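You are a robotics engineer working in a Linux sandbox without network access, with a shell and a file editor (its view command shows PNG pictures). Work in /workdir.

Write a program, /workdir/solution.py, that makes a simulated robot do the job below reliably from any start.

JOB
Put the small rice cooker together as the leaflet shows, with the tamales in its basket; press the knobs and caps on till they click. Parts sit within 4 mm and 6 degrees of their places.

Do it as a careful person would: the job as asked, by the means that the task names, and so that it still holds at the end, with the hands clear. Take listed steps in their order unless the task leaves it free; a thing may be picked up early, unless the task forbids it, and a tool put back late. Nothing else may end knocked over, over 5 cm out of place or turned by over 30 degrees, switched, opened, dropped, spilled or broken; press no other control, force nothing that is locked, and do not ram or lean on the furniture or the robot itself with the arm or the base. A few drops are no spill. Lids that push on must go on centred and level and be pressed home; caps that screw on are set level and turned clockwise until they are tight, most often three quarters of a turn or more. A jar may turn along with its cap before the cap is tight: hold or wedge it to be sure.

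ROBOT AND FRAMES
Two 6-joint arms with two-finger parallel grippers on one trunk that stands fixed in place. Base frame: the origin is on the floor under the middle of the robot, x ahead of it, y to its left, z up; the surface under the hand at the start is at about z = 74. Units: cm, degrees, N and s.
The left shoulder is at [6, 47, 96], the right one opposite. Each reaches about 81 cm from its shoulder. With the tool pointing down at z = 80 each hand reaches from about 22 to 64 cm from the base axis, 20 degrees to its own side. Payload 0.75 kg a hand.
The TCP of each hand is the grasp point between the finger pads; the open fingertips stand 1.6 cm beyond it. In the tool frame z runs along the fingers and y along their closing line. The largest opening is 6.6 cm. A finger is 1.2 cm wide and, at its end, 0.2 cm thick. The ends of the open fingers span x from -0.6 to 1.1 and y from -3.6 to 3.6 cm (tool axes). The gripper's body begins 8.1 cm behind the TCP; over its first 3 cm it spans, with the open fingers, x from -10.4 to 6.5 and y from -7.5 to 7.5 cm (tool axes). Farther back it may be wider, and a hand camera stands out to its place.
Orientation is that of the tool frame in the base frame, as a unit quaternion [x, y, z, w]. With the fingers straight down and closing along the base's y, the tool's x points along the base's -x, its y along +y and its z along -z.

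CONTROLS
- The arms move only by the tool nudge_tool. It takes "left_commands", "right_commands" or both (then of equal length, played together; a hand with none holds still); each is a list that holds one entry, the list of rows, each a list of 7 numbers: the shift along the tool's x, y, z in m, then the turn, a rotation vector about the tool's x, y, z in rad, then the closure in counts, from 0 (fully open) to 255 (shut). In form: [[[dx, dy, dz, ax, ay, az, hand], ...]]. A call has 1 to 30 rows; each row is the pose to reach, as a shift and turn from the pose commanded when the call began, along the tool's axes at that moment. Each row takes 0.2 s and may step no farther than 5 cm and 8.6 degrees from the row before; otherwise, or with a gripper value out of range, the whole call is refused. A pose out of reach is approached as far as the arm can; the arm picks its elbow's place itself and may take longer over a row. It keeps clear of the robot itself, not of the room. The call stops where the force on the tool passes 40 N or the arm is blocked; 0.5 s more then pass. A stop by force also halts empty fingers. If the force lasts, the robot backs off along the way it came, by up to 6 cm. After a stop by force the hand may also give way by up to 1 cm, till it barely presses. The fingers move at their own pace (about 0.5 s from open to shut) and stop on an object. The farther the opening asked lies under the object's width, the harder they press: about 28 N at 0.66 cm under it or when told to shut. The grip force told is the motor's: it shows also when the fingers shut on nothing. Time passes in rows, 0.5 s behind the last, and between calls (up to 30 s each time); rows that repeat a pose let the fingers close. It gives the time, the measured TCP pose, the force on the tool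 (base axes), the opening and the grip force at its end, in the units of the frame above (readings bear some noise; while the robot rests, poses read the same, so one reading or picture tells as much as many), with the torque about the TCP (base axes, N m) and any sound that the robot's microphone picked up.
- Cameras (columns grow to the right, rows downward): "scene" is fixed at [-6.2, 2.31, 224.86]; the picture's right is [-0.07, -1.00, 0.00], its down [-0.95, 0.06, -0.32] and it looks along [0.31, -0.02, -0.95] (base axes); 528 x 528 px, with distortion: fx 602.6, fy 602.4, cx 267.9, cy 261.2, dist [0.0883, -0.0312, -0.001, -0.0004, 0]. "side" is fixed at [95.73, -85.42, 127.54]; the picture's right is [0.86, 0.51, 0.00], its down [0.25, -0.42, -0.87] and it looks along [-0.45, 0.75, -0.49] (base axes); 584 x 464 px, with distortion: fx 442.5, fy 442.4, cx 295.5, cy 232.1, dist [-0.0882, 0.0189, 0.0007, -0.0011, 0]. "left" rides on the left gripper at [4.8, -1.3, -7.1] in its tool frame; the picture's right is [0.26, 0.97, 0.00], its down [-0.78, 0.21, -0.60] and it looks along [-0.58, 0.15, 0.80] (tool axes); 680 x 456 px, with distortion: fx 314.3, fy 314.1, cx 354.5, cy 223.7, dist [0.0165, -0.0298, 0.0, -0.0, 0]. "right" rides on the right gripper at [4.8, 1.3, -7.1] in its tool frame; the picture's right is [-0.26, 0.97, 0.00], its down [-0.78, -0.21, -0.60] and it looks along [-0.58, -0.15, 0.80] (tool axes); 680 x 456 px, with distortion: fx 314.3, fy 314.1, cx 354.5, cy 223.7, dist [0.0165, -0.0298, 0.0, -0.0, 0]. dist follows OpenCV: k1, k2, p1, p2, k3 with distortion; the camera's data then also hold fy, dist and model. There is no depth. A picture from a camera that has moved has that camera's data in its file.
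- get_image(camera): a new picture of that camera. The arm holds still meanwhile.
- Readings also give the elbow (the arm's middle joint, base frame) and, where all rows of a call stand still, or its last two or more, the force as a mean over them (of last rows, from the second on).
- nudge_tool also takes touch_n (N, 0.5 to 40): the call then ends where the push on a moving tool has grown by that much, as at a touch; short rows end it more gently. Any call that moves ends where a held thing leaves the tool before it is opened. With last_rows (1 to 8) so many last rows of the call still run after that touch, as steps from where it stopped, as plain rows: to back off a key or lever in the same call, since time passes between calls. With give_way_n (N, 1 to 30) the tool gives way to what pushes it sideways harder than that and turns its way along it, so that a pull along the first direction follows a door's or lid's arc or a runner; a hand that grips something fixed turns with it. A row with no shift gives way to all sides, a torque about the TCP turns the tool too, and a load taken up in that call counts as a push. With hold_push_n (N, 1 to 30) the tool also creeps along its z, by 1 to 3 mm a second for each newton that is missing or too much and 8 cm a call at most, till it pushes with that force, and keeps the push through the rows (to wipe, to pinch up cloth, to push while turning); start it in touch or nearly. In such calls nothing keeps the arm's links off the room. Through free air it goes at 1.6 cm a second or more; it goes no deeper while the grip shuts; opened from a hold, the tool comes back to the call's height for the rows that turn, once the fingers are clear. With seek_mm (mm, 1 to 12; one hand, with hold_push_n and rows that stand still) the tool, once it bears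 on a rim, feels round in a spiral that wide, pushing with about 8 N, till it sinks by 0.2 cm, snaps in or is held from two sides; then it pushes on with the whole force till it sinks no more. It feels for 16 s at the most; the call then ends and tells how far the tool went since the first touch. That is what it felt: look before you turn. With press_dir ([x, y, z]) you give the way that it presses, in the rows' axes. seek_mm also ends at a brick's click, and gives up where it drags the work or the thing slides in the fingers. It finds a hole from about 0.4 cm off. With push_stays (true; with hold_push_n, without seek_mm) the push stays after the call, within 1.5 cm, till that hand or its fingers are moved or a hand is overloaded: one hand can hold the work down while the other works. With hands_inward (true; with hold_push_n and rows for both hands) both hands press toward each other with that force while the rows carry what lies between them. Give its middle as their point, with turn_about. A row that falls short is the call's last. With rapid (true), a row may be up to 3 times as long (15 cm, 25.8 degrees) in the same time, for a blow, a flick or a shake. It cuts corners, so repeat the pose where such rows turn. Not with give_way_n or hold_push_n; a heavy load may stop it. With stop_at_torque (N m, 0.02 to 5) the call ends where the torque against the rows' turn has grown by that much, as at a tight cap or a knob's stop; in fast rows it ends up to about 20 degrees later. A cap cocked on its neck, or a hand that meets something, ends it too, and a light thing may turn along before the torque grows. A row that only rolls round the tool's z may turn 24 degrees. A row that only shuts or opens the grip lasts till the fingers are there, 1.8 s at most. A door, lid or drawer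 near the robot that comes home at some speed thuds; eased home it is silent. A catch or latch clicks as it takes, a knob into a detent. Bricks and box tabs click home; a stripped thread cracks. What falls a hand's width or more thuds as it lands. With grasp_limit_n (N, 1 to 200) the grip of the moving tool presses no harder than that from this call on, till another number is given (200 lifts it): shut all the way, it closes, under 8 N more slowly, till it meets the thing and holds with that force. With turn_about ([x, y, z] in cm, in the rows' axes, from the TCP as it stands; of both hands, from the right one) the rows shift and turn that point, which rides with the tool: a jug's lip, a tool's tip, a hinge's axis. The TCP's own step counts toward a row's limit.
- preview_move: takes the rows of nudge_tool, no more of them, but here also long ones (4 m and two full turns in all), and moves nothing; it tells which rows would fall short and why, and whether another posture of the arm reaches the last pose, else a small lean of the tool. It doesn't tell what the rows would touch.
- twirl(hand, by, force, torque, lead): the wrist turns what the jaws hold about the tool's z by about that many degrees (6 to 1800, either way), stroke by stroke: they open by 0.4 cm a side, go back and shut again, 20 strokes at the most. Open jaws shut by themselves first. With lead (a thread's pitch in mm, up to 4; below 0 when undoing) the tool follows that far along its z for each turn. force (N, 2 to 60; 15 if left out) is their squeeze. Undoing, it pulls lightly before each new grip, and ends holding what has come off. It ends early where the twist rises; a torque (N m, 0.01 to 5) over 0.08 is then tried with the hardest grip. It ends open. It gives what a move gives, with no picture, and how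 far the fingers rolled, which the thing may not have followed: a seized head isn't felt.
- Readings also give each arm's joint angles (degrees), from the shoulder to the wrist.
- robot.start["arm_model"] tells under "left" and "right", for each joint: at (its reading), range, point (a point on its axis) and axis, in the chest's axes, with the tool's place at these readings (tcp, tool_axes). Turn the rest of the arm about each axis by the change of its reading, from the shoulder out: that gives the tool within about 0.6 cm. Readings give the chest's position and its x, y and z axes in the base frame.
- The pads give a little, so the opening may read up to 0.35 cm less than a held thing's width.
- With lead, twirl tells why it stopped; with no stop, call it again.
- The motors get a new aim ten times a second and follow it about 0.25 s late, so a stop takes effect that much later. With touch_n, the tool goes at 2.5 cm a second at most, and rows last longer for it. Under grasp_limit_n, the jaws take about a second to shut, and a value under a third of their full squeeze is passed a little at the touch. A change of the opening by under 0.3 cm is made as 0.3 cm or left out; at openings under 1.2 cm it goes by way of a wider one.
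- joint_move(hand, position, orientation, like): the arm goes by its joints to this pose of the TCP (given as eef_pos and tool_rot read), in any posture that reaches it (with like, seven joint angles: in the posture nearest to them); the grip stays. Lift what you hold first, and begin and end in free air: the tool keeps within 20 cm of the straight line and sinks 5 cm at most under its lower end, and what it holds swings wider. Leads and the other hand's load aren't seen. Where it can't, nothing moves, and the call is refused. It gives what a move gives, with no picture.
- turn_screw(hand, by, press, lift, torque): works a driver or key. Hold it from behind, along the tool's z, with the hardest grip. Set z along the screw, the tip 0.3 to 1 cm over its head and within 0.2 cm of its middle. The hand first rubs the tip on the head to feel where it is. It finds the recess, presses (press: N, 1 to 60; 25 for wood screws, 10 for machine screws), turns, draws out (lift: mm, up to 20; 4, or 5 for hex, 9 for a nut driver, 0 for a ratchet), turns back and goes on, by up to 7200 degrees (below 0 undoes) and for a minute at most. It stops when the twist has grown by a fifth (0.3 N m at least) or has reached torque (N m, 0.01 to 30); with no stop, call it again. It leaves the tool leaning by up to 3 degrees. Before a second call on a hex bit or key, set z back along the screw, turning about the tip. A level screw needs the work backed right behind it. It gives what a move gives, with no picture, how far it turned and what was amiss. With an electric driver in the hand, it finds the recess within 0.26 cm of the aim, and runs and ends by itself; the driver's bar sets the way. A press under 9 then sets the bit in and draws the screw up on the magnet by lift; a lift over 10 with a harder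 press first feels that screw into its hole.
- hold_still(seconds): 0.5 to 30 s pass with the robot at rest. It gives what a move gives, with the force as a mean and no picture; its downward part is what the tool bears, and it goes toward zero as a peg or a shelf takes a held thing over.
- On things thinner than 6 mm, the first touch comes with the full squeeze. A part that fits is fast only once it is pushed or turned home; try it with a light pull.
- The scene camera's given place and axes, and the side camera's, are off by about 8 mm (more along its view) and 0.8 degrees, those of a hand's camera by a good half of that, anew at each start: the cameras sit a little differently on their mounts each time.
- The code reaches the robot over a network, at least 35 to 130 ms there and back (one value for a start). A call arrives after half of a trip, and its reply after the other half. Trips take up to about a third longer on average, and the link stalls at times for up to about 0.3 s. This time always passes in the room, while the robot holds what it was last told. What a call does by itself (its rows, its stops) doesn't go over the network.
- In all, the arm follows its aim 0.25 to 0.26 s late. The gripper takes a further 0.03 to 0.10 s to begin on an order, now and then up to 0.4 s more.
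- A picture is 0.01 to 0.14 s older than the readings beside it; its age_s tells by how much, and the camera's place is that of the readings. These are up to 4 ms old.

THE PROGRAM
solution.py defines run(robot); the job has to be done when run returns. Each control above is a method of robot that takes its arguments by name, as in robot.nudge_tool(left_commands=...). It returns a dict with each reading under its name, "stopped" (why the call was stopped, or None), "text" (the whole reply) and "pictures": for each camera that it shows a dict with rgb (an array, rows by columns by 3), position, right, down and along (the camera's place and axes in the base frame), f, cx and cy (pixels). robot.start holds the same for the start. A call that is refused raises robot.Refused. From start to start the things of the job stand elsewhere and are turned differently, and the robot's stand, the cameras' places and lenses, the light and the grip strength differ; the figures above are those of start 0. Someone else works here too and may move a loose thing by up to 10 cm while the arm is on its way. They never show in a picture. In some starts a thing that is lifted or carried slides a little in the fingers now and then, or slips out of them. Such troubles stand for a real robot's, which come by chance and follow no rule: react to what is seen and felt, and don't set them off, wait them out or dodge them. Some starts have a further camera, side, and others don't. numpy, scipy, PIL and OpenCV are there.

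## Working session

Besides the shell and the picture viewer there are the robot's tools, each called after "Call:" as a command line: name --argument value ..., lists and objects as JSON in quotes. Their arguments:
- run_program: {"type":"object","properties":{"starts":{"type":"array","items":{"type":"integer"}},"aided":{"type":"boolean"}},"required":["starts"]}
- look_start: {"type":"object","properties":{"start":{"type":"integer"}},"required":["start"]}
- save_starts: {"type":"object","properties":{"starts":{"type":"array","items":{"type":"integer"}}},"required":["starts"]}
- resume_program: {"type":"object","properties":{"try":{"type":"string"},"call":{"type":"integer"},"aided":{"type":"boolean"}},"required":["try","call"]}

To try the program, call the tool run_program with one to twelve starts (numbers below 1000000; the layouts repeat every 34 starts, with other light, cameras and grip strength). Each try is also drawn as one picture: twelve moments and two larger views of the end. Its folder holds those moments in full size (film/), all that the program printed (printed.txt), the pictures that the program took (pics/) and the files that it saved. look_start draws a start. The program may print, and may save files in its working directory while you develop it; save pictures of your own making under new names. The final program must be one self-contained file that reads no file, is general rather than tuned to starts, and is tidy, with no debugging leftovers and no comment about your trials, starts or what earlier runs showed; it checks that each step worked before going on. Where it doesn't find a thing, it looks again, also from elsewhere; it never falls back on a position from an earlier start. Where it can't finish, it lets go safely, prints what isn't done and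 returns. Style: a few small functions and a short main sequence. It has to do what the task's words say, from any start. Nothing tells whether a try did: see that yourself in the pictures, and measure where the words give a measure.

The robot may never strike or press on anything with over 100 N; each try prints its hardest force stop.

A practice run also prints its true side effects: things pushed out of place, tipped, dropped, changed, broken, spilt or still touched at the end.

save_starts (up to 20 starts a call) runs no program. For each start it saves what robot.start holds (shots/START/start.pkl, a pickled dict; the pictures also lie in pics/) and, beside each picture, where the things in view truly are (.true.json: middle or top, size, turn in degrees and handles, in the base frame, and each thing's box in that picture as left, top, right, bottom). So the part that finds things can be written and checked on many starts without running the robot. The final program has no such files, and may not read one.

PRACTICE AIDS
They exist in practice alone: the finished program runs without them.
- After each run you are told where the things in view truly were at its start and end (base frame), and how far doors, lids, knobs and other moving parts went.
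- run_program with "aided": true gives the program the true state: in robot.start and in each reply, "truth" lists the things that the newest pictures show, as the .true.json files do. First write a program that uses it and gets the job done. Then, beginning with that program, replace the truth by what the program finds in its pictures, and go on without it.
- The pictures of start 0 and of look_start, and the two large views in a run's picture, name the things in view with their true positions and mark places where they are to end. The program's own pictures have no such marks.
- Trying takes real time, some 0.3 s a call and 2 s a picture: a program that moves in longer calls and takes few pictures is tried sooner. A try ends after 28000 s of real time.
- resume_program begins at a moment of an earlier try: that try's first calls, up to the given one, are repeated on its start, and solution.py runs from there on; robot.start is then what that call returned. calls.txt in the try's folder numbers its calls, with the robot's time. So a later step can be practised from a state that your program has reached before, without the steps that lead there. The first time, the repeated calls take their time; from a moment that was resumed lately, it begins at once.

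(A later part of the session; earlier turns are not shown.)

```bash
cd /workdir; cat src/g_plan.py src/h_cell.py
```

```text
# ---------------------------------------------------------------- planning

BACK_OFF = 5.0
ROUND = np.arange(0, 360, 10)

# Where the pads can take a part: points and their azimuths, the width there, and how much wider the fingers let go.
Hold = namedtuple("Hold", "points azimuths width room")
Move = namedtuple("Move", "cost arm grasp target final")


def round_hold(height, radius):
    return Hold(np.tile((0, 0, height), (len(ROUND), 1)), ROUND, 2 * radius, 1.6)


def wall_hold(height, radius, thickness):
    points = turn(EZ, ROUND) @ (radius, 0, height)
    return Hold(np.vstack([points, points]), np.r_[ROUND + 90, ROUND - 90], thickness, 2.2)


HOLDS = {
    "timer knob": round_hold(1.45, 1.35), "button cap": round_hold(1.38, 1.05), "vent cap": round_hold(1.4, 1.45),
    "lid knob": round_hold(1.4, 1.9), "float valve": round_hold(2.35, 0.79), "drip cup": round_hold(4.35, 2.29),
    "paddle holder": round_hold(5.6, 1.99), "paddle": round_hold(8.0, 0.9), "inner lid": round_hold(2.6, 0.8),
    "outer lid": round_hold(3.55, 1.7), "pot": wall_hold(8.5, 7.4, 0.2), "basket": wall_hold(3.7, 8.245, 0.25),
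    "body": wall_hold(9.8, 8.46, 1.48),
    "tamale": Hold(np.array([(x, 0, 1.7) for x in (0, -1, 1, -2, 2) * 2]), np.repeat([0, 180], 5), 2.7, 0.7),
}


def grasps(name):
    """All tool poses, in the part's frame, in which it can be held, and how little each is liked."""
    hold, tilts = HOLDS[name], np.arange(-175, 180, 5)[:, None]
    poses = frame(hold.points, pointing(hold.azimuths, tilts)) @ frame(-PAD)
    costs = np.square((tilts - 20) / 70) + (name == "tamale") * 0.05 * np.square(hold.points[:, 0])
    return poses.reshape(-1, 4, 4), costs.ravel()


def gaps(centres, radii, things, floor=TABLE + 0.4):
    """For stacks of balls: the least distance, up to 3 cm, from the things, the table, the wall and the platform."""
    points, shape = centres.reshape(-1, 3), centres.shape[:-1]
    (x, y, z), radii = points.T, np.broadcast_to(radii, shape).ravel()
    least = np.minimum(np.min([z - floor, 62.5 - y, np.maximum(x - 19.3, z - 83.5)], 0) - radii, 3)
    for thing in things:
        corners, reach = apply(thing.pose, thing.shape.corners), radii[:, None] + 3
        near = np.all((points > corners.min(0) - reach) & (points < corners.max(0) + reach), 1)
        if near.any():
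            least[near] = np.minimum(least[near], thing.shape.distance(apply(inv(thing.pose), points[near])) - radii[near])
    return least.reshape(shape).min(-1)


def strain(q):
    """How awkward joint angles are; infinite where they cannot be reached."""
    spare = np.minimum(q - JOINT_RANGE[0], JOINT_RANGE[1] - q)
    cost = np.sum(np.square((1 - spare / (10, 6, 30, 50, 15, 40)).clip(0)), -1) + np.square((3.4 - q[..., 2] / 7).clip(0))
    return np.where(np.all(spare > 0, -1), cost, np.inf)


def lowest(name, pose):
    return apply(pose, SHAPES[name].corners)[:, 2].min()


def grasp_costs(arm, name, pose, holds, rise, things):
    """For a part at a pose: the cost of each grasp, with room to lift the part and to back off."""
    tools = pose @ holds
    ways = [tools, shifted(tools, rise * EZ), tools @ frame(-2 * EZ), tools @ frame(-BACK_OFF * EZ)]
    cost, least = np.where(tools[:, 2, 2] < -0.2, 0.0, np.inf), np.full(len(tools), 3.0)
    for way in ways:
        ok = np.isfinite(cost)
        cost[ok] = np.maximum(cost[ok], strain(arm.solve(way[ok])))
    floor = min(lowest(name, pose), TABLE + 0.4)
    for way, part in zip(ways, (pose, shifted(pose, rise * EZ), pose, pose)):
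        ok = np.isfinite(cost) & (least > 0.1)
        if ok.any():
            centres, radii = arm.balls(arm.solve(way[ok]), HOLDS[name].width + HOLDS[name].room)
            radii -= 0.2 * (radii < 0.3)
            least[ok] = np.minimum(least[ok], gaps(centres, radii, [*things, Thing(name, part)], floor))
    return np.where(least > 0.1, cost + (6 if name == "tamale" else 2) * np.square((1 - least / 0.7).clip(0)), np.inf)


def best_move(arms, name, holds, first, targets, rise, things):
    """The cheapest way to one of the (pose, cost) targets, given each arm's cost for taking up each grasp."""
    best = Move(np.inf, None, None, None, True)
    for (target, extra), (arm, costs) in itertools.product(sorted(targets, key=lambda t: t[1]), zip(arms, first)):
        ok = np.flatnonzero(costs + extra < best.cost)
        if len(ok):
            total = costs[ok] + extra + grasp_costs(arm, name, target, holds[ok], rise, things)
            if total.min() < best.cost:
                best = Move(total.min(), arm, holds[ok[total.argmin()]], target, True)
    return best


def plan(arms, part, lift, targets, rise, things, rests):
    """The next move for a part: straight to a target or, where that is awkward, to a rest on the table."""
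    (holds, dislike), name = grasps(part.name), part.name
    first = [dislike + grasp_costs(arm, name, part.pose, holds, lift, things) for arm in arms]
    best = best_move(arms, name, holds, first, targets, rise, things)
    if best.cost < 3.0 + min(extra for _, extra in targets):
        return best
    last = [dislike + np.min([extra + grasp_costs(arm, name, target, holds, rise, things) for target, extra in targets], 0)
            for arm in arms]
    for count, rest in enumerate(rests):
        onward = best_move(arms, name, holds, last, [(rest, 2.0)], 2, things).cost
        if onward < best.cost:
            move = best_move(arms, name, holds, first, [(rest, onward)], 2, things)
            best = move._replace(final=False) if move.cost < best.cost else best
        if best.cost < 2.5 + np.min(first) + np.min(last) + 0.01 * count:
            break
    return best


def route(arm, goal, clearance):
    """Joint angles by which the arm gets to those of the goal clear of everything, or None."""
    ends = np.array([arm.q, goal])
    poses, room = arm.pose_at(ends), clearance(ends)

    @functools.cache
    def margin(a, b):
        """The least clearance on a leg, leaving out where it is as tight as at the nearby end of the way."""
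        q = np.linspace(a, b, int(np.abs(np.subtract(a, b)) @ [1, 1, 0.8, 0.3, 0.4, 0.2] / 1.2) + 2)
        away, free = np.linalg.norm(arm.pose_at(q)[:, None, :3, 3] - poses[:, :3, 3], axis=2), clearance(q)
        return np.where(free > (room - 0.2 + 0.15 * away).min(1), 3, free).min()

    stops = []
    for pose in poses:
        inward = unit((arm.shoulder[:3, 3] - pose[:3, 3]) * [1, 1, 0])
        q = arm.solve(shifted(pose, np.array([up * EZ + back * inward for up in (3, 7, 12, 18, 25) for back in (0, 5, 12)])))
        stops.append([()] + [(tuple(stop),) for stop in q[np.isfinite(strain(q))]])
    ways = [(tuple(arm.q), *a, *b, tuple(goal)) for a, b in itertools.product(*stops)]
    ways.sort(key=lambda way: np.linalg.norm(np.diff(way, axis=0), axis=1).sum() + 8 * len(way))
    for least, way in itertools.product((1.8, 1.0, 0.3), ways):
        if all(margin(*way[i:][:2]) > least for i in (0, -2, len(way) // 2 - 1)):
            return np.array(way[1:])
# ---------------------------------------------------------------- the robot at its table

# Spots for the left hand (mirrored for the right): x, y, z, azimuth and tilt.
REST, TUCKED = (22, 28, 106, -45, 0), (7, 19, 104, -88, 0)
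TOUR = ((34, 20, 102, -45, 10), (20, 16, 102, -20, 0), (38, 6, 103, -10, 15), (45, 22, 104, -85, 15),
        (52, 42, 102, -40, 0), (36, 48, 101, -80, 10), (22, 46, 101, 0, 0))
SURE, FAIR = 0.4, 0.3


def spot(arm, x, y, z, azimuth, tilt):
    return joint_angles(inv(arm.shoulder) @ frame((x, y * arm.side, z), pointing(azimuth * arm.side, tilt)))


class Cell:
    """The two arms, the things on the table and the belief that ties them together."""

    def __init__(self, robot):
        self.robot, self.belief, self.things, self.lost = robot, Belief(), [], set()
        self.wood, self.homes = None, []
        self.arms = [Arm(robot, self.belief, name) for name in ("left", "right")]
        self.overhead = self.belief.doubt(Node(camera_pose(robot.start["pictures"]["scene"])), spread(1, 0.8))

    def named(self, name):
        return [thing for thing in self.things if thing.name == name]

    def others(self, thing):
        return [other for other in self.things if other is not thing]

    def partner(self, arm):
        return self.arms[arm is self.arms[0]]

    def clearance(self, arm, q):
        """For stacks of joint angles: how far the arm and its load keep from everything."""
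        centres, radii = arm.balls(q, arm.opening)
        if arm.held:
            skin = arm.held.shape.edges[arm.held.shape.edges[:, 9] < 1][::2]
            points = apply(arm.pose_at(q) @ inv(arm.tool.pose) @ arm.held.pose, skin[:, :3])
            centres, radii = np.concatenate([centres, points], 1), np.r_[radii, skin[:, 9]]
        partner, sizes = self.partner(arm).balls(self.partner(arm).q, WIDEST)
        apart = np.linalg.norm(centres[:, :, None] - partner[sizes > 1.5], axis=3) - sizes[sizes > 1.5] - radii[:, None]
        return np.minimum(gaps(centres, radii, self.others(arm.held)), apart.min((1, 2)) - 3)

    def travel(self, arm, goal):
        """Takes the arm to these joint angles, round whatever is in the way."""
        if not np.isfinite(goal).all():
            raise Trouble(f"the {arm.name} arm cannot reach there")
        if np.abs(goal - arm.q).max() > 2:
            way = route(arm, goal, functools.partial(self.clearance, arm))
            if way is None:
                raise Trouble(f"the {arm.name} arm has no clear way")
            for stop in way:
                arm.go([stop])

    def withdraw(self, arm):
        self.travel(arm, spot(arm, *REST))

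    def picture(self, arm=None):
        name = arm.name if arm else "scene"
        return self.robot.get_image(camera=name)["pictures"][name]

    def align(self, arm, pictures):
        """Fits the camera's mount to the fingers, which stand out dark and sharp in the mean of its pictures."""
        mean = np.float32(np.mean([picture["rgb"] for picture in pictures], 0))
        view = View({**pictures[0], "rgb": mean}, arm.camera)
        fingers = Thing("fingers", np.eye(4), arm.tool, finger_edges(arm.opening))
        points, _, normals, _ = view.outline(fingers, [])
        shifts = np.array(list(itertools.product(np.arange(-1.2, 1.21, 0.1), np.arange(-1.2, 1.21, 0.1), np.arange(-1.8, 1.81, 0.1))))
        pixels = view.project(points - (shifts @ arm.tool.pose[:3, :3].T)[:, None])
        steps = np.abs(sample(mean, pixels + 3 * normals) - sample(mean, pixels - 3 * normals)).sum((1, 2))
        arm.camera.local = shifted(arm.camera.local, shifts[steps.argmax()])
        for _ in range(4):
            self.belief.fit([view], [fingers], [], (4, 2))

    def view(self, arm=None, picture=None):
        """A picture, a new one if none is given, from a hand or from overhead, less the arms."""
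        view = View(picture or self.picture(arm), arm.camera if arm else self.overhead)
        for seen in self.arms:
            if seen is arm:
                view.free = view.without([apply(arm.tool.pose, hull) for hull in finger_hulls(arm.opening)], 5)
            else:
                view.cover(*seen.balls(seen.q, seen.opening))
        return view

    def register(self, view):
        """Corrects the arm's model from one picture of known things, however far off it still is."""
        belief, things, before, outcomes = self.belief, self.things, self.belief.save(), []
        belief.follow([view])
        amounts = {thing: view.outline(thing, things)[3].sum() for thing in things if thing.name in BIG}
        seen = sorted((thing for thing in amounts if amounts[thing] > 30), key=lambda thing: -amounts[thing])
        for first in range(len(seen)):
            for thing in seen[first:] + seen[:first]:
                belief.lock(view, thing, things)
            belief.fit([view], seen, things, (10, 6, 3, 2))
            shares, sizes = np.array([view.support(thing, things) for thing in seen]).T
            outcomes.append((shares @ sizes / (sizes.sum() + 8), belief.save()))
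            belief.restore(before)
            if outcomes[-1][0] > 0.55:
                break
        share, state = max(outcomes, key=lambda outcome: outcome[0], default=(0, before))
        belief.restore(state if share > 0.42 else before)
        belief.follow([view])
        return share > 0.42

    def discover(self, name, views, least, slack=0.3, **where):
        """Adds the thing to the known ones if the views show it."""
        thing, score = find(name, views, self.things, **where)
        note("find", name, round(score, 2))  # DBG
        if score > least:
            self.things.append(thing)
            self.put(thing, thing.pose, slack)
        return score > least

    def put(self, thing, pose, slack=0.3):
        """Takes the thing to rest on the table in about this pose; a small one that seems level is level."""
        tilt = looseness(thing.name)[0] / 2
        if tilt > 1.9 and pose[2, 2] > np.cos(np.radians(4.5)):
            pose, tilt = upright(pose[:3, 3], heading(pose[:3, 0])), 0.5
        thing.parent, thing.local = None, pose
        self.attach(thing, None, spread((slack, slack, 0.2), (tilt, tilt, 3)))
        self.lost.discard(thing)

    def survey(self):
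        """Calibrates the arms against the big parts on a tour of the table, and finds everything in its pictures."""
        belief, shots = self.belief, []
        for arm in self.arms:
            arm.go([spot(arm, *REST)])
            arm.go([spot(arm, *TUCKED)])
        overhead = self.view()
        for name in BIG:
            self.discover(name, [overhead], SURE, 5)
        belief.fit([overhead], self.things, self.things, (3, 2))
        for arm in self.arms:
            tour = []
            for place in (REST, *TOUR, REST):
                arm.go([spot(arm, *place)])
                tour += [(arm.q, self.picture(arm))] if place in TOUR else []
            self.align(arm, [picture for _, picture in tour])
            now = arm.q
            for q, picture in tour:
                arm.stand(q)
                view = self.view(arm, picture)
                shots.append((arm, q, view, self.register(view)))
            arm.stand(now)
        for name in BIG:
            if not self.named(name):
                self.discover(name, [view for *_, view, good in shots if good], SURE)
        for arm, q, view, _ in shots:
            now = arm.q
            arm.stand(q)
            self.register(view)
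            arm.stand(now)
        belief.fit([overhead], self.things, self.things, (3, 2))
        views = [overhead] + [view for *_, view, _ in shots]
        self.discover("leaflet", views, FAIR, area=((64, -36), (86, 50)), everywhere=True)
        for name in (*KINDS, "tamale", "tamale"):
            if name == "tamale" or name != "leaflet" and not self.named(name):
                self.discover(name, views, SURE if name in FIXTURES else FAIR)
        masks = [view.without([apply(t.pose, hull) for t in self.things for hull in t.shape.hulls()], 2) for view in views]
        self.homes = [thing.pose[:3, 3] for thing in self.things if thing.pose[2, 2] > 0.9999 and thing.name not in FIXTURES]
        self.wood = colour_maps(views, masks, ((-0.1, 0, -0.05), (0.6, 0.12, 0.15)), table_grid(1), [0])

    def track(self, views, thing):
        """Finds the thing in the views, anywhere within its doubt. Tells how well it fits."""
        belief, before, outcomes = self.belief, self.belief.save(), []
        for guides in ([], views, views[::-1][:1]):
            for view in guides:
                belief.lock(view, thing, self.things)
            belief.fit(views, [thing], self.things, (4, 2.5), belief.grope(views, [thing], self.things))
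            share = max(agreement([view], thing, self.things) for view in views)
            outcomes.append((agreement(views, thing, self.things), share, belief.save()))
            belief.restore(before)
            if outcomes[-1][0] > 0.5:
                break
        _, share, state = max(outcomes, key=lambda outcome: outcome[0])
        belief.restore(state if share > FAIR else before)
        belief.follow(views)
        return share

    def refresh(self, views):
        """Fits everything that the views show near where it is believed to be."""
        for thing in self.things:
            if thing.parent is None:
                self.belief.doubt(thing, spread((0.03, 0.03, 0.005), (0.02, 0.02, 0.1 * (KINDS[thing.name].period > 0))), 1)
        self.belief.follow(views)
        seen = [thing for thing in self.things
                if thing.name != "leaflet" and max(view.support(thing, self.things, 4)[0] for view in views) > SURE]
        self.belief.fit(views, seen, self.things, (6, 3, 2))

    def attach(self, thing, parent, deviations):
        """From now on the thing moves with this node."""
        thing.local = inv(parent.pose) @ thing.pose if parent else thing.pose
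        thing.parent = parent
        self.belief.doubt(thing, deviations * ([1] * 5 + [KINDS[thing.name].period > 0]) + 1e-3)

    def search(self, thing):
        """Finds a thing that is not where it was, from more and more places."""
        last, views, known = thing.pose[:3, 3], [], self.others(thing)
        stops = sorted(itertools.product(self.arms, TOUR), key=lambda stop: np.linalg.norm(
            apply(stop[0].pose_at(spot(stop[0], *stop[1])), (-10, 0, 25))[:2] - last[:2]))
        for count, (arm, place) in enumerate(stops, 1):
            with contextlib.suppress(Trouble):
                self.withdraw(self.partner(arm))
                self.travel(arm, spot(arm, *place))
                views.append(self.view(arm))
                self.refresh(views[-1:])
            if count in (2, 4, 8, len(stops)) and views:
                area = (np.maximum(last[:2] - 14, WHOLE_TABLE[0]), last[:2] + 14) if count < 8 else WHOLE_TABLE
                found, score = find(thing.name, views, [other for other in known if not other.rides_on(thing)], area)
                note("search", thing.name, count, round(score, 2))  # DBG
                if score > (SURE if count < len(stops) else FAIR):
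                    self.things = [*known, thing]
                    return self.put(thing, found.pose)
        raise Trouble(f"the {thing.name} is nowhere to be seen")

    def rests(self, part):
        """Poses in which the part can be put down on a level, free place for a new grasp; its own place first."""
        others, grid, options = self.others(part), table_grid(1), []
        wood, seen = self.wood[..., 0] / (self.wood[..., 1] + 1e-6), self.wood[..., 1] > 0.005
        for stance in stances(part.name):
            if stance.odds < 1 and part.pose[2, 2] > 0.7 or stance.odds == 1 and part.name in TOP_HEAVY:
                continue
            disc = cv2.getStructuringElement(cv2.MORPH_ELLIPSE, (2 * int(stance.length + 2) + 1,) * 2)
            bare, mat = (cv2.erode(np.uint8(zone & seen), disc) > 0 for zone in (wood > 0.45, wood < 0.25))
            grid[..., 2] = TABLE + 0.4 * mat
            places = np.vstack([grid[::3, ::3][((bare | mat) & (grid[..., 0] > 31 + stance.length / 2))[::3, ::3]], *self.homes])
            rim = turn(EZ, ROUND) @ EX * stance.length
            places = places[gaps(places[:, None] + np.vstack([rim, rim / 2, 0 * EZ]) + 2 * EZ, 0.5, others, 0) > 1.5]
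            away = np.linalg.norm(places[:, None, :2] - [(35, 0), part.pose[:2, 3]], axis=2)
            order = np.where(away[:, 1] < 1, 0, away[:, 0])
            yaws = range(0, 360, 30 if KINDS[part.name].period or stance.odds < 1 else 60)
            options += [(order[i], [upright(places[i], yaw) @ stance.pose for yaw in yaws]) for i in np.argsort(order)[:40]]
        return [pose for _, poses in sorted(options, key=lambda option: option[0]) for pose in poses]
```

```bash
cd /workdir; cat src/i_job.py; cat dev/m1.py dev/dbg.py build.py
```

```text
# ---------------------------------------------------------------- handling

# A part, the one that bears it, its place on that and its turn against the body; the height over that place
# where it has to find its way in, the height where it is clear of everything, and whether it clicks.
Step = namedtuple("Step", "name base offset yaw entry clear click")
STEPS = (
    Step("timer knob", "body", (-2.6, -12.9, 4.04), 0, 0.78, 0.9, True),
    Step("button cap", "body", (2.6, -12.9, 4.04), 0, 0.78, 0.9, True),
    Step("pot", "body", (0, 0, 3.98), 0, 7.45, 7.6, False),
    Step("basket", "pot", (0, 0, 8.63), 0, 0.6, 0.8, False),
    Step("tamale", "basket", (0, 4.24, 1.2), 0, 0.0, 0.5, False),
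    Step("tamale", "basket", (0, -4.24, 1.2), 0, 0.0, 0.5, False),
    Step("tamale", "basket", (0, 0, 1.2), 0, 0.0, 0.5, False),
    Step("inner lid", "basket", (0, 0, 4.28), 0, 0.7, 0.8, False),
    Step("outer lid", "inner lid", (0, 0, 0.2), 0, 2.0, 4.2, False),
    Step("float valve", "outer lid", (-5.5, 0, 1.15), 0, 1.22, 1.3, False),
    Step("vent cap", "outer lid", (5.5, 0, 2.4), 0, 0.9, 1.2, True),
    Step("lid knob", "inner lid", (0, 0, 4.2), 0, 0.9, 1.0, True),
    Step("paddle holder", "body", (9.3, -8.4, 3.95), 0, 4.45, 4.5, False),
    Step("drip cup", "body", (-9.3, -8.4, 5.22), 0, 3.18, 3.2, False),
    Step("paddle", "paddle holder", (0, 0, 0.45), 47.9, 5.65, 5.8, False),
)
HOVER = 2.4
TURNABLE = ("basket", "outer lid")
WATCHED = (*BIG, "tamale", "paddle")

# Where a part is tried, three times a look, relative to where it is believed to go in.
PECKS = np.vstack([np.zeros((2, 3)), turn(EZ, 137.5 * np.arange(16)) @ EX * np.linspace(0.08, 0.25, 16)[:, None]])


def ideal(step):
    """The part's place in the body's frame."""
    below = next((ideal(other) for other in STEPS if other.name == step.base), np.eye(4))
    return below @ upright(step.offset, step.yaw)


def seat(things, step, trueness=0.0):
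    """Where the part belongs: on its base as that now sits or, with more trueness, as that ought to sit."""
    base, body = (next(thing for thing in things if thing.name == name) for name in (step.base, "body"))
    axes = body.pose[:3, :3]
    if step.base in TURNABLE:
        axes = axes @ turn(EZ, wrap(heading((inv(body.pose) @ base.pose)[:3, 0]), KINDS[step.base].period))
    pose = frame(base.pose[:3, 3], axes) @ upright(step.offset, step.yaw)
    return twisted(pose, twist_between(pose, body.pose @ ideal(step)) * trueness * [1, 1, 0, 0, 0, 1])


def variants(step):
    """The poses, relative to the seat, in which the part may be let go, and how little each is liked."""
    turns = [upright((0, 0, 0), yaw) for yaw in range(0, 360, KINDS[step.name].period or 10)]
    if step.name != "tamale":
        return [(shifted(pose, 0.4 * EZ * (step.name == "pot")), 0.0) for pose in turns]
    return [(frame((0, 0, drop + 0.011 * abs(lean)), turn(EX, lean)) @ pose, abs(lean) / 12 + 2 * drop)
            for pose in turns for lean in range(-21, 22, 7) for drop in (0.05, 0.45)]


def misfit(part, goal):
    """How far the part's middle is aside from and above the goal, how far it tilts and how far it is turned."""
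    local, kind = inv(goal) @ part.pose, KINDS[part.name]
    x, y, z = apply(local, kind.height / 2 * EZ)
    yaw = abs(wrap(heading(local[:3, 0]), kind.period)) if kind.period else 0.0
    return np.array([np.hypot(x, y), abs(z - kind.height / 2), angle(local[:3, 2], EZ), yaw])


def fault(things, part):
    """How far the part is off its seat; 1 is as far as is allowed."""
    if part.step.click or part.parent is None:
        return 0.0 if part.clicked else np.inf
    allowed = np.array([0.4, 0.45, 2.6 if part.name in BIG else 6, 3.6 if part.name in TURNABLE else 6])
    truenesses = (0, 0.85) if part.name in WATCHED and part.name != "paddle" else (0,)
    return max((misfit(part, seat(things, part.step, trueness)) / allowed).max() for trueness in truenesses)


def tool_goal(arm, target, rise=0.0):
    """The tool pose that brings the held part, as it now sits in the fingers, over the target."""
    part, target = arm.held, shifted(target, rise * EZ)
    held = inv(arm.tool.pose) @ part.pose
    if not KINDS[part.name].period:
        target = target @ upright((0, 0, 0), heading((arm.grasp @ held)[:3, 0]))
    return target @ inv(held)


def holding(arm):
    return arm.held is not None and arm.opening > HOLDS[arm.held.name].width / 2


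def pick(cell, part, move, lift):
    """Takes the part up, after seeing that it is still where it was."""
    arm, hold = move.arm, HOLDS[part.name]
    cell.withdraw(cell.partner(arm))
    for room in (3.0, 2.0, 1.4, hold.room):
        opening = min(hold.width + max(room, hold.room), WIDEST)
        if gaps(*arm.balls(arm.solve(part.pose @ move.grasp), opening), cell.things, 0) > 0.3:
            break
    arm.set_fingers(opening)
    cell.travel(arm, arm.solve(part.pose @ move.grasp @ frame(-BACK_OFF * EZ)))
    cell.lost.add(part)
    for _ in range(2):
        view = cell.view(arm)
        share = cell.track([view], part)
        check("pick", cell, part, share, [view])  # DBG
        if share < FAIR:
            raise Trouble(f"the {part.name} is not where it was")
        cell.refresh([view])
        for _ in range(3):
            if np.linalg.norm(arm.lag(part.pose @ move.grasp)) > 0.22:
                arm.move(part.pose @ move.grasp)
    arm.set_fingers(0, grasp_limit_n=5 if part.name == "tamale" else 200)
    note("grip", arm.opening, arm.reading("finger_force"), arm.lag(part.pose @ move.grasp))  # DBG
    if not -0.55 < arm.opening - hold.width < 0.3 or arm.opening < hold.width / 2:
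        arm.set_fingers(opening)
        raise Trouble(f"the fingers missed the {part.name}")
    aside = apply(inv(arm.tool.pose) @ part.pose @ move.grasp, PAD)[1]
    arm.pinch.local, arm.held, arm.grasp, arm.clicked = frame(PAD), part, move.grasp, False
    cell.attach(part, arm.pinch, spread(0.02, 0.1))
    part.local = shifted(part.local, -aside * EY)
    cell.belief.doubt(arm.pinch, spread(0.1, 1.5 if part.name in WATCHED else 0.7))
    arm.move(shifted(arm.tool.pose, lift * EZ))
    examine(cell, arm, [cell.view(arm)])


def examine(cell, arm, views):
    """Sees how the part sits in the fingers, allowing for more and more of a slide."""
    part, best = arm.held, (-1, None)
    before = cell.belief.save()
    for scale in (1, 4):
        cell.belief.doubt(arm.pinch, scale * spread((0.1, 0.03, 0.1), 1.2 if part.name in BIG else (0.4, 1, 0.4)), 1)
        share = cell.track(views, part) - 0.015 * scale
        best = max(best, (share, cell.belief.save()), key=lambda option: option[0])
        cell.belief.restore(before)
        if share > SURE:
            break
    cell.belief.restore(best[1])
    cell.refresh(views)
    check("held", cell, part, best[0], views)  # DBG
    if best[0] < 0.2 or not holding(arm):
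        raise Trouble(f"the {part.name} has slipped")


def watch(cell, arm):
    """Takes a hand to where its camera sees the whole cooker."""
    x, y, _ = cell.named("body")[0].pose[:3, 3]
    cell.travel(arm, spot(arm, x - 13, y * arm.side + 22, 105, -62, 30))
    if arm.opening < WIDEST - 0.3:
        arm.set_fingers(WIDEST)


def see_cooker(cell, step, views):
    """Sees anew where the body and the step's base are, which may have been pushed a little."""
    body, base = cell.named("body")[0], cell.named(step.base)[0]
    cell.belief.doubt(body, spread((0.05, 0.05, 0.01), (0.02, 0.02, 0.15)), 1)
    shares = {body: cell.track(views, body)}
    if base is not body:
        cell.belief.doubt(base, spread((0.06, 0.06, 0.005), (0.02, 0.02, 1.5 * (step.base in TURNABLE))), 1)
        shares[base] = cell.track(views, base)
    note("cooker", *np.round(list(shares.values()), 2))  # DBG
    for thing, share in shares.items():
        in_sight = max(view.support(thing, cell.things)[1] for view in views) > 60
        if share < FAIR and (in_sight or max(shares.values()) < FAIR):
            cell.lost |= {body, thing}
            raise Trouble(f"the {thing.name} is not where it was")


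def look_over(cell, step, eyes):
    """Sees how the first of the hands holds its part over the cooker."""
    views = [cell.view(eye) for eye in eyes]
    see_cooker(cell, step, views)
    examine(cell, eyes[0], views)
    check("over", cell, eyes[0].held, 0, views, step)  # DBG


def peck(arm, goal, entry):
    """Comes down lightly on the entry, from just above. Tells whether the part has gone in."""
    def height():
        return arm.lag(goal)[2]

    arm.move(shifted(goal, (entry + 0.3) * EZ), 0.3)
    free = arm.reading("contact_force")[2]
    for _ in range(3):
        arm.move(shifted(goal, (entry - 0.6) * EZ), 0.2)
        note("peck", arm.lag(goal), "of", entry, "F", free, arm.reading("contact_force"))  # DBG
        if height() < entry - 0.3 or arm.reading("contact_force")[2] > free + 3:
            break
    return height() < entry - 0.3


def press_home(arm, goal):
    """Pushes harder and harder, as long as the part is well in, till it clicks."""
    for force in (8, 15, 21, 27):
        if not arm.clicked and arm.lag(goal)[2] < (0.6 if force == 8 else 0.4):
            arm.push(force)
            note("push", force, arm.lag(goal), arm.reading("contact_force"))  # DBG
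    arm.push(0)
    return arm.clicked


def insert(cell, step, arm, variant, eyes):
    """Lines the held part up from above, always ending on the way down, and tries round till it goes in."""
    def goal(rise=0.0):
        return tool_goal(arm, seat(cell.things, step, 0.5 * (step.name == "tamale")) @ variant, rise)

    entry, refusals = step.entry - variant[2, 3], 0
    for offsets in PECKS.reshape(-1, 3, 3):
        for rise in (step.clear + 1.2, max(entry, 0) + 0.9):
            look_over(cell, step, eyes)
            arm.move(goal(rise), 0.3)
        for offset in offsets:
            if entry <= 0 or peck(arm, shifted(goal(), offset), entry):
                for _ in range(3):
                    if arm.lag(goal())[2] > 0.2 and not arm.clicked:
                        arm.move(goal(), 0.3)
                check("down", cell, arm.held, 0, [], step)  # DBG
                if press_home(arm, goal()) if step.click else arm.lag(goal())[2] < 0.45:
                    return
                refusals += 1
                break
            arm.move(goal(entry + 1.0), 0.3)
        arm.move(goal(step.clear + HOVER))
        if refusals > 1:
            break
    raise Trouble(f"the {step.name} does not go in")


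def settle(cell, step, arm, variant, eyes):
    """Shifts the held part within the play of its seat till it is seen to sit well."""
    for allowed in (0.13, 0.16, 0.2, 0.25, np.inf):
        look_over(cell, step, eyes)
        target = seat(cell.things, step, 0.6 * (step.name != "paddle")) @ variant
        if np.all(misfit(arm.held, target) < allowed * np.array([1, 2.2, 15, 11])):
            break
        for rise in (0.4, 0.0):
            arm.move(tool_goal(arm, target, rise), 0.2)


def inspect(cell, part, eyes):
    """Sees how a part that was let go has come to sit, and how its loose neighbours do."""
    views = [cell.view(eye) for eye in eyes]
    see_cooker(cell, part.step, views)
    for thing in [part] + [other for other in cell.named(part.name) if other is not part and other.parent]:
        cell.belief.doubt(thing, spread((0.1, 0.1, 0.01), (0.1, 0.1, 1.5 * (KINDS[part.name].period > 0))), 1)
        share = cell.track(views, thing)
        _, above, tilt, _ = misfit(thing, seat(cell.things, thing.step))
        check("placed", cell, thing, share, views, thing.step)  # DBG
        if share < FAIR and thing is part and not part.clicked:
            raise Trouble(f"the {part.name} is not to be seen in its place")
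        if above < 0.25 and tilt < (1.6 if part.name in BIG else 3) and part.name != "paddle":
            cell.belief.level(thing, part.step.offset[2])
    cell.refresh(views)
    cell.lost.discard(part)
    check("final", cell, part, fault(cell.things, part), [], part.step)  # DBG


def place(cell, step, arm, variant, engaged):
    """Puts the held part in its seat unless it is engaged there, lets go of it and looks how it has come to sit."""
    part, eyes = arm.held, [arm, cell.partner(arm)] if step.name in WATCHED else [arm]
    if not engaged:
        cell.travel(arm, arm.solve(tool_goal(arm, seat(cell.things, step) @ variant, step.clear + HOVER)))
    for eye in eyes[1:]:
        watch(cell, eye)
    if not engaged:
        insert(cell, step, arm, variant, eyes)
    if step.name in WATCHED:
        settle(cell, step, arm, variant, eyes)
    goal = seat(cell.things, step)
    x, y, _ = (inv(goal) @ part.pose)[:3, 3] * (step.name in WATCHED)
    part.parent, part.local = None, goal @ upright((x, y, 0), heading((inv(goal) @ part.pose)[:3, 0]))
    cell.attach(part, cell.named(step.base)[0], spread((0.15, 0.15, 0.2), 2) if not step.click else spread(0.05, 0.5))
    part.clicked, part.placings = step.click, part.placings + 1
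    let_go(arm)
    if step.name in BIG:
        watch(cell, arm)
    inspect(cell, part, eyes)


def let_go(arm):
    hold, arm.held = HOLDS[arm.held.name], None
    arm.set_fingers(hold.width + hold.room)
    arm.move(arm.tool.pose @ frame(-BACK_OFF * EZ))


def set_down(cell, arm, target):
    """Puts the held part on the table."""
    part = arm.held
    cell.travel(arm, arm.solve(tool_goal(arm, target, HOVER)))
    with contextlib.suppress(Trouble):
        examine(cell, arm, [cell.view(arm)])
    arm.move(tool_goal(arm, target, 0.8))
    with contextlib.suppress(Trouble):
        for _ in range(3):
            if arm.lag(tool_goal(arm, target))[2] > 0.15:
                arm.move(tool_goal(arm, target, -0.1), 0.2)
    cell.put(part, target)
    let_go(arm)


def free_hand(cell, arm):
    """Puts down what the hand holds and takes it out from among the things."""
    arm.set_fingers(0 if arm.held else max(arm.opening, 1))
    if holding(arm):
        part, grasp = arm.held, np.array([arm.grasp, inv(arm.held.pose) @ arm.tool.pose])
        rest = min(cell.rests(part), key=lambda rest: grasp_costs(
            arm, part.name, rest, grasp, HOVER, cell.others(part)).clip(0, 50).sum())
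        if cell.clearance(arm, arm.q[None])[0] < 0.5:
            arm.move(shifted(arm.tool.pose, 3 * EZ))
        set_down(cell, arm, rest)
    elif arm.held:
        part = arm.held
        below = part.step and misfit(part, seat(cell.things, part.step))[0] < 2
        part.parent, part.local = None, seat(cell.things, part.step) if below else upright((*part.pose[:2, 3], TABLE))
        cell.attach(part, cell.named(part.step.base)[0] if below else None, spread(0.3, 3))
        let_go(arm)
    elif cell.clearance(arm, arm.q[None])[0] < 1.5:
        arm.move(arm.tool.pose @ frame(-BACK_OFF * EZ))


def recover(cell):
    """After trouble: frees the hands and finds what was lost sight of, on the cooker or on the table."""
    for arm in cell.arms:
        free_hand(cell, arm)
    for thing in sorted(cell.lost, key=lambda thing: (thing.name != "body", thing.name)):
        if thing.parent or thing.name == "body":
            for arm in cell.arms:
                watch(cell, arm)
            views = [cell.view(arm) for arm in cell.arms]
            cell.refresh(views)
            cell.belief.doubt(thing, spread(0.7, 4), 1)
            share = cell.track(views, thing)
            check("inspect", cell, thing, share, views)  # DBG
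            if share > (FAIR if thing.parent else SURE):
                cell.lost.discard(thing)
                continue
        cell.search(thing)


def next_move(cell, step, part):
    """The next move for a part on its way to its seat, how far to lift it, and whether it is engaged there."""
    goal = seat(cell.things, step)
    engaged = bool(part.parent) and part.name in WATCHED and np.all(misfit(part, goal) < (1, 0.3, 8, 20))
    lift = 0.2 if engaged else step.clear + 1 if part.parent else 4.5 if part.name == "paddle" else 2.0
    targets = [(goal @ pose, cost) for pose, cost in variants(step)
               if not engaged or angle((goal @ pose)[:3, 0], part.pose[:3, 0]) < 25]
    move = plan(cell.arms, part, lift, targets, 0.5 if engaged else step.clear + HOVER, cell.others(part),
                [] if engaged else cell.rests(part))
    return move, lift, engaged


def advance(cell, step):
    """Makes one move toward getting the step done."""
    parts = [part for part in cell.things if part.step is step] or [part for part in cell.named(step.name) if not part.step]
    options = [(*next_move(cell, step, part), part) for part in parts]
    move, lift, engaged, part = min(options, key=lambda option: option[0].cost)
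    if move.arm is None:
        cell.lost.add(part)
        part.placings += 1
        raise Trouble(f"no arm can take the {part.name} to its place")
    part.step, variant = step, inv(seat(cell.things, step)) @ move.target
    note("plan", step.name, move.arm.name, round(move.cost, 2), move.final, "engaged" * engaged, "tilt", angle(move.grasp[:3, 2], -EZ).round(), "lean", angle(variant[:3, 2], EZ).round(), variant[2, 3].round(1), move.grasp[0, 3].round(1))  # DBG
    pick(cell, part, move, lift)
    if move.final:
        place(cell, step, move.arm, variant, engaged)
    else:
        set_down(cell, move.arm, move.target)


def pending(cell, strict=False):
    """The steps that are not done. A part that is nearly right is corrected a few times, unless it is covered."""
    done = {part.step: part for part in cell.things if part.step and part.parent}
    top = max((i for i, step in enumerate(STEPS) if step in done and step.name in (*BIG, "lid knob")), default=0)
    return [step for i, step in enumerate(STEPS) if step not in done or done[step] in cell.lost or fault(
        cell.things, done[step]) > (1 if strict else np.inf if i < top else 0.62 + 0.1 * done[step].placings)]


def assemble(cell):
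    """Works through the steps, with as many moves and fresh attempts as each takes."""
    attempts, troubled = Counter(), False
    while steps := pending(cell):
        attempts[steps[0]] += 1
        if attempts[steps[0]] > 12:
            raise Trouble(f"the {steps[0].name} could not be put in its place")
        try:
            recover(cell) if troubled else advance(cell, steps[0])
            troubled = False
            checkpoint(cell)  # DBG
        except Trouble as trouble:
            note("TROUBLE", trouble)  # DBG
            troubled = True
def run(robot):
    r=Rec(robot); STATE['robot']=r
    try:
        if RESUME: cell,_=restore(RESUME,r)
        else: cell=Cell(r); cell.survey(); checkpoint(cell)
        assemble(cell)
        for arm in cell.arms: watch(cell,arm)
        [cell.view(a) for a in cell.arms]+[cell.view()]
        print('ALL DONE',[s.name for s in pending(cell,True)])
    except Exception: traceback.print_exc(file=__import__('sys').stdout)
    r.save(); print('\n'*2500)
RESUME=None
NAMES={'small cooker body':'body','small inner pot':'pot','steamer basket':'basket','rice paddle':'paddle'}
STATE={'robot':None,'n':0,'truth':[]}
def note(*a):
    r=STATE['robot']; print('[%d]'%(len(r.log)-1+STATE.get('base',0) if r else 0),*a)
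def dbg_draw(view,things,focus):
    im=view.rgb[:,:,::-1].copy(); im[view.free==0]=im[view.free==0]//4*3+np.uint8([40,0,0])
    for t in things:
        _,px,n,w=view.outline(t,things)
        for p,ww in zip(px,w): cv2.circle(im,tuple(np.int32(p*16)),12,(255,0,255) if t is focus else (0,255,255),-1,cv2.LINE_AA,4)
    return im[::-1,::-1]
def true_of(thing):
    L=STATE['robot'].log; c=apply(thing.pose,(0,0,KINDS[thing.name].height/2 if thing.name!='inner lid' else 2.6))
    for n,k,o,t in L[::-1]:
        m=[x for x in o.get('truth') or [] if NAMES.get(x['name'],x['name'])==thing.name]
        if m:
            x=min(m,key=lambda x:np.linalg.norm(c-x['centre'])); p=np.array(x['centre'])
            if thing.name=='body': p=p+turn(EZ,x['yaw'])@[.15,2.7,0]
            return p,c,x
    return None,c,None
def check(tag,cell,part,share,views,step=None):
    p,c,x=true_of(part); s=''
    if step:
        L=inv(seat(cell.things,step))@part.pose; _,_,t,y=misfit(part,seat(cell.things,step)); s+=' off %s t%.1f y%.1f'%(L[:3,3],t,y)
    if p is not None and (views or tag=='final'):
        ref=cell.named(step.base if step else 'body')[0]; pb,cb,xb=true_of(ref)
        if pb is not None: s+=' | err %s T%.0f'%(((c-cb)-(p-pb))@cell.named('body')[0].pose[:3,:3],x['tilt'])+(' dy%.0f'%wrap(heading(part.pose[:3,0])-x['yaw']-heading(cell.named('body')[0].pose[:3,0])+true_of(cell.named('body')[0])[2]['yaw'],180) if KINDS[part.name].period else '')+(' z%.1f'%(x['foot_top_z'][0]-xb['foot_top_z'][0]) if step else '')
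    if part.parent and not isinstance(part.parent,Thing):
        w=twist_between(frame(PAD),part.parent.local); s+=' hand %s %s'%(w[:3],np.degrees(w[3:]).round(1))
    note(tag,part.name,'%.2f'%share,s)
    if views:
        STATE['n']=len(STATE['robot'].log)-1+STATE.get('base',0)
        cv2.imwrite('d%03d_%s.jpg'%(STATE['n'],tag),np.hstack([dbg_draw(v,cell.things,part) for v in views if v.rgb.shape[0]==456]))
def checkpoint(cell,extra=None):
    name=str(len(cell.robot.log)-1+STATE.get('base',0)); r=cell.robot; cell.robot=None; keep=[a.reply for a in cell.arms]
    for a in cell.arms: a.robot=None; a.reply={k:v for k,v in a.reply.items() if k!='pictures'}
    import io
    class P(pickle.Pickler):
        def persistent_id(s,o):
            if isinstance(o,type) and o.__name__ in('Cell','Arm','Joints','Node','Thing','Belief'): return ('c',o.__name__)
            if isinstance(o,Step): return ('t',STEPS.index(o))
            if isinstance(o,Shape): return ('s',[k for k,v in SHAPES.items() if v is o][0])
    with open('ck_%s.pkl'%name,'wb') as f: P(f).dump((cell,len(r.log)-1+STATE.get('base',0),extra))
    cell.robot=r
    for a in cell.arms: a.robot=r
    note('checkpoint',name,'t=%.0f'%max(a.reply['t'] for a in cell.arms))
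def restore(path,robot):
    class U(pickle.Unpickler):
        def persistent_load(s,i): return globals()[i[1]] if i[0]=='c' else STEPS[i[1]] if i[0]=='t' else SHAPES[i[1]]
    cell,STATE['base'],extra=U(open(path,'rb')).load(); cell.robot=robot
    for a in cell.arms: a.robot=robot
    return cell,extra
"""build.py [extra dev files...] -> solution.py ; with -m writes dev/sol.py (module for offline use)"""
import sys,glob
args=sys.argv[1:]; out='/workdir/solution.py'
if args and args[0]=='-m': out='/workdir/dev/sol.py'; args=args[1:]
files=sorted(glob.glob('/workdir/src/*.py'))+['/workdir/dev/'+a for a in args]
open(out,'w').write('\n\n'.join(open(f).read().rstrip('\n')+'\n' for f in files))
```

```bash
cd /workdir; python build.py rec.py dbg.py m1.py; python build.py -m rec.py dbg.py; python -c "import ast;ast.parse(open('solution.py').read())"; cat dev/rec.py dev/p3.py dev/score.py; cd dev; (OMP_NUM_THREADS=1 nohup python p3.py 2 3 4 6 7 10 12 13 14 15 16 17 20 22 24 25 26 27 28 29 30 31 32 33 > /tmp/p3_all.txt 2>&1 &)
```

```text
import pickle, time, traceback
np.set_printoptions(precision=2,suppress=True,linewidth=200)
class Rec:
    def __init__(s,robot):
        s.r=robot; s.start=robot.start; s.Refused=robot.Refused; s.log=[('start',{},robot.start,None)]; s.tag=None
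    def __getattr__(s,name):
        def f(**k):
            o=getattr(s.r,name)(**k); s.log.append((name,k,dict(o),s.tag)); return o
        return f
    def save(s):
        for n,k,o,t in s.log:
            if n!='start' and o.get('pictures'):
                o['pictures']={c:{**p,'rgb':cv2.imencode('.png',p['rgb'])[1]} for c,p in o['pictures'].items()}
        pickle.dump(s.log,open('log.pkl','wb'))
def load_log(path):
    log=pickle.load(open(path,'rb'))
    for n,k,o,t in log:
        if n!='start' and o.get('pictures'):
            for p in o['pictures'].values(): p['rgb']=cv2.imdecode(p['rgb'],1)
    return log
"""offline: plans and routes on the true layouts, with an ideal arm"""
from p1 import *
import sol
sol.note=lambda *a:None
sol.check=sol.checkpoint=lambda *a:None
def ideal_cell(i):
    c=Cell(R); c.things=things_of(i)
    for t in c.things:
        if t.tilt>45:
            st=stances(t.name)[1]; t.local=upright((*t.raw['centre'][:2],t.raw['foot_top_z'][0]),LIE.get((i,t.name),0))@st.pose
    c.things.append(Thing('leaflet',frame((max(67,c.named('body')[0].pose[0,3]+18),22,74),turn(EY,28.6))))
    for n in KINDS:
        while n not in FIXTURES and len(c.named(n))<1+2*(n=='tamale'): print(i,'missing',n); c.things.append(Thing(n,upright((30,-50+5*len(c.things)%100,74))))
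    c.wood=np.ones(table_grid(1).shape[:2]+(2,),np.float32)
    for a in c.arms:
        a.joints.read=spot(a,*REST); a.reply=dict(a.reply)
        def go(path,pace=1,a=a): a.joints.read=path[-1]; a.n=getattr(a,'n',0)+1
        def fingers(o,a=a,**k): a.reply[a.name+'_opening']=o if o>0 else HOLDS[c.want].width
        a.go=go; a.set_fingers=fingers; a.push=lambda f,a=a:setattr(a,'clicked',True)
    c.view=lambda *a:None; c.track=lambda *a:.7; c.refresh=lambda *a:None; c.search=lambda t:c.lost.discard(t)
    return c
LIE={}
sol.see_cooker=lambda *a:None
def sim(i):
    c=ideal_cell(i); out=[]; t0=time.time()
    def pk(cell,part,m,lift):
        c.want=part.name; out.append('%s:%s%.1f%s'%(part.name[:2]+part.name[-1],m.arm.name[0].upper(),m.cost,'' if m.final else '>')); PICK(cell,part,m,lift)
    sol.pick=pk; sol.note=lambda *a:out.append('(%s)'%a[1]) if a[0]=='TROUBLE' else None
    try: assemble(c)
    except Trouble as e: out.append('FAIL')
    out=[o for k,o in enumerate(out) if o not in out[:k]]
    print(i,c.named('body')[0].pose[:2,3].round(),' '.join(o for o in out if not(o[-1].isdigit() and float(o.split(':')[1][1:])<2.5)),'%.0fs'%(time.time()-t0),flush=True)
PICK=sol.pick
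if __name__=='__main__':
    for i in sys.argv[1:]: sim(int(i))
"""true errors of the parts against their bases, from an aided log: score.py RUN [trace start name]"""
import sys,glob,pickle,numpy as np
N={'small cooker body':'body','small inner pot':'pot','steamer basket':'basket','rice paddle':'paddle'}
def rot(a): a=np.radians(a); return np.array([[np.cos(a),-np.sin(a),0],[np.sin(a),np.cos(a),0],[0,0,1]])
def wrap(a,p): return (a+p/2)%p-p/2
# centre offsets in the base's frame
P={'timer knob':('body',(-2.6,-12.9,-.8),0),'button cap':('body',(2.6,-12.9,-.9),0),'pot':('body',(0,0,3.0),0),'basket':('pot',(0,0,6.4),180),'tamale':('basket',(0,4.24,-.1),180),
'inner lid':('basket',(0,0,4.4),0),'outer lid':('inner lid',(0,0,-.4),360),'float valve':('outer lid',(-5.5,0,.5),0),'vent cap':('outer lid',(5.5,0,1.3),0),'lid knob':('inner lid',(0,0,2.7),0),
'paddle holder':('body',(9.3,-8.4,1.2),0),'drip cup':('body',(-9.3,-8.4,1.9),0),'paddle':('paddle holder',(0,0,6.0),180)}
def errors(T):
    """T: name -> list of truth"""
    out={}; b=T['body'][0]
    for n,(base,off,per) in P.items():
        if n not in T or base not in T: continue
        B=T[base][0]; c=np.array(B['centre'])+(rot(b['yaw'])@[.15,2.7,0] if base=='body' else 0); yaw=B['yaw'] if base in('basket','outer lid') else b['yaw']
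        for x in T[n]:
            d=rot(yaw).T@(x['centre']-c); k=n
            if n=='tamale': l=int(np.clip(round(d[1]/4.24),-1,1)); d=d-np.array(off)*[1,l,1]; k='tamale%d'%l
            else: d=d-off
            if np.linalg.norm(d)<2.5: out[k]=(d,wrap(x['yaw']-yaw-47.9*(n=='paddle'),per) if per else 0,x['tilt'])
    return out
def states(log):
    T={}
    for i,(n,k,o,t) in enumerate(log):
        now={}
        for x in o.get('truth') or []: now.setdefault(N.get(x['name'],x['name']),[]).append(x)
        T.update(now); yield i,T,now
if __name__=='__main__':
  for run in sorted(glob.glob('/workdir/runs/%s_start%s'%(sys.argv[1],sys.argv[2] if len(sys.argv)>2 else '*'))):
    log=pickle.load(open(run+'/log.pkl','rb')); E={}; last=None
    for i,T,now in states(log):
        if 'body' not in T: continue
        e={k:v for k,v in errors(T).items() if k.rstrip('-01') in now and P[k.rstrip('-01')][0] in now}; E.update(e)
        if len(sys.argv)>3:
            s=' '.join('%s(%.1f %.1f %.1f|%d T%d)'%(k[:2]+k[-2:],*v[0],v[1],v[2]) for k,v in e.items() if k.rstrip('-01') in sys.argv[3].split(','))
            if s and s!=last: print(i,s); last=s
    print(run.split('start')[1].ljust(4),len(E),' '.join('%s %.1f%s%s'%(k[:2]+k[-1],10*np.linalg.norm(v[0]),'/%d'%v[1] if abs(v[1])>2.5 else '','/T%d'%v[2] if v[2]>1 else '') for k,v in E.items() if np.linalg.norm(v[0])>.25 or abs(v[1])>2.5 or v[2]>1))
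```

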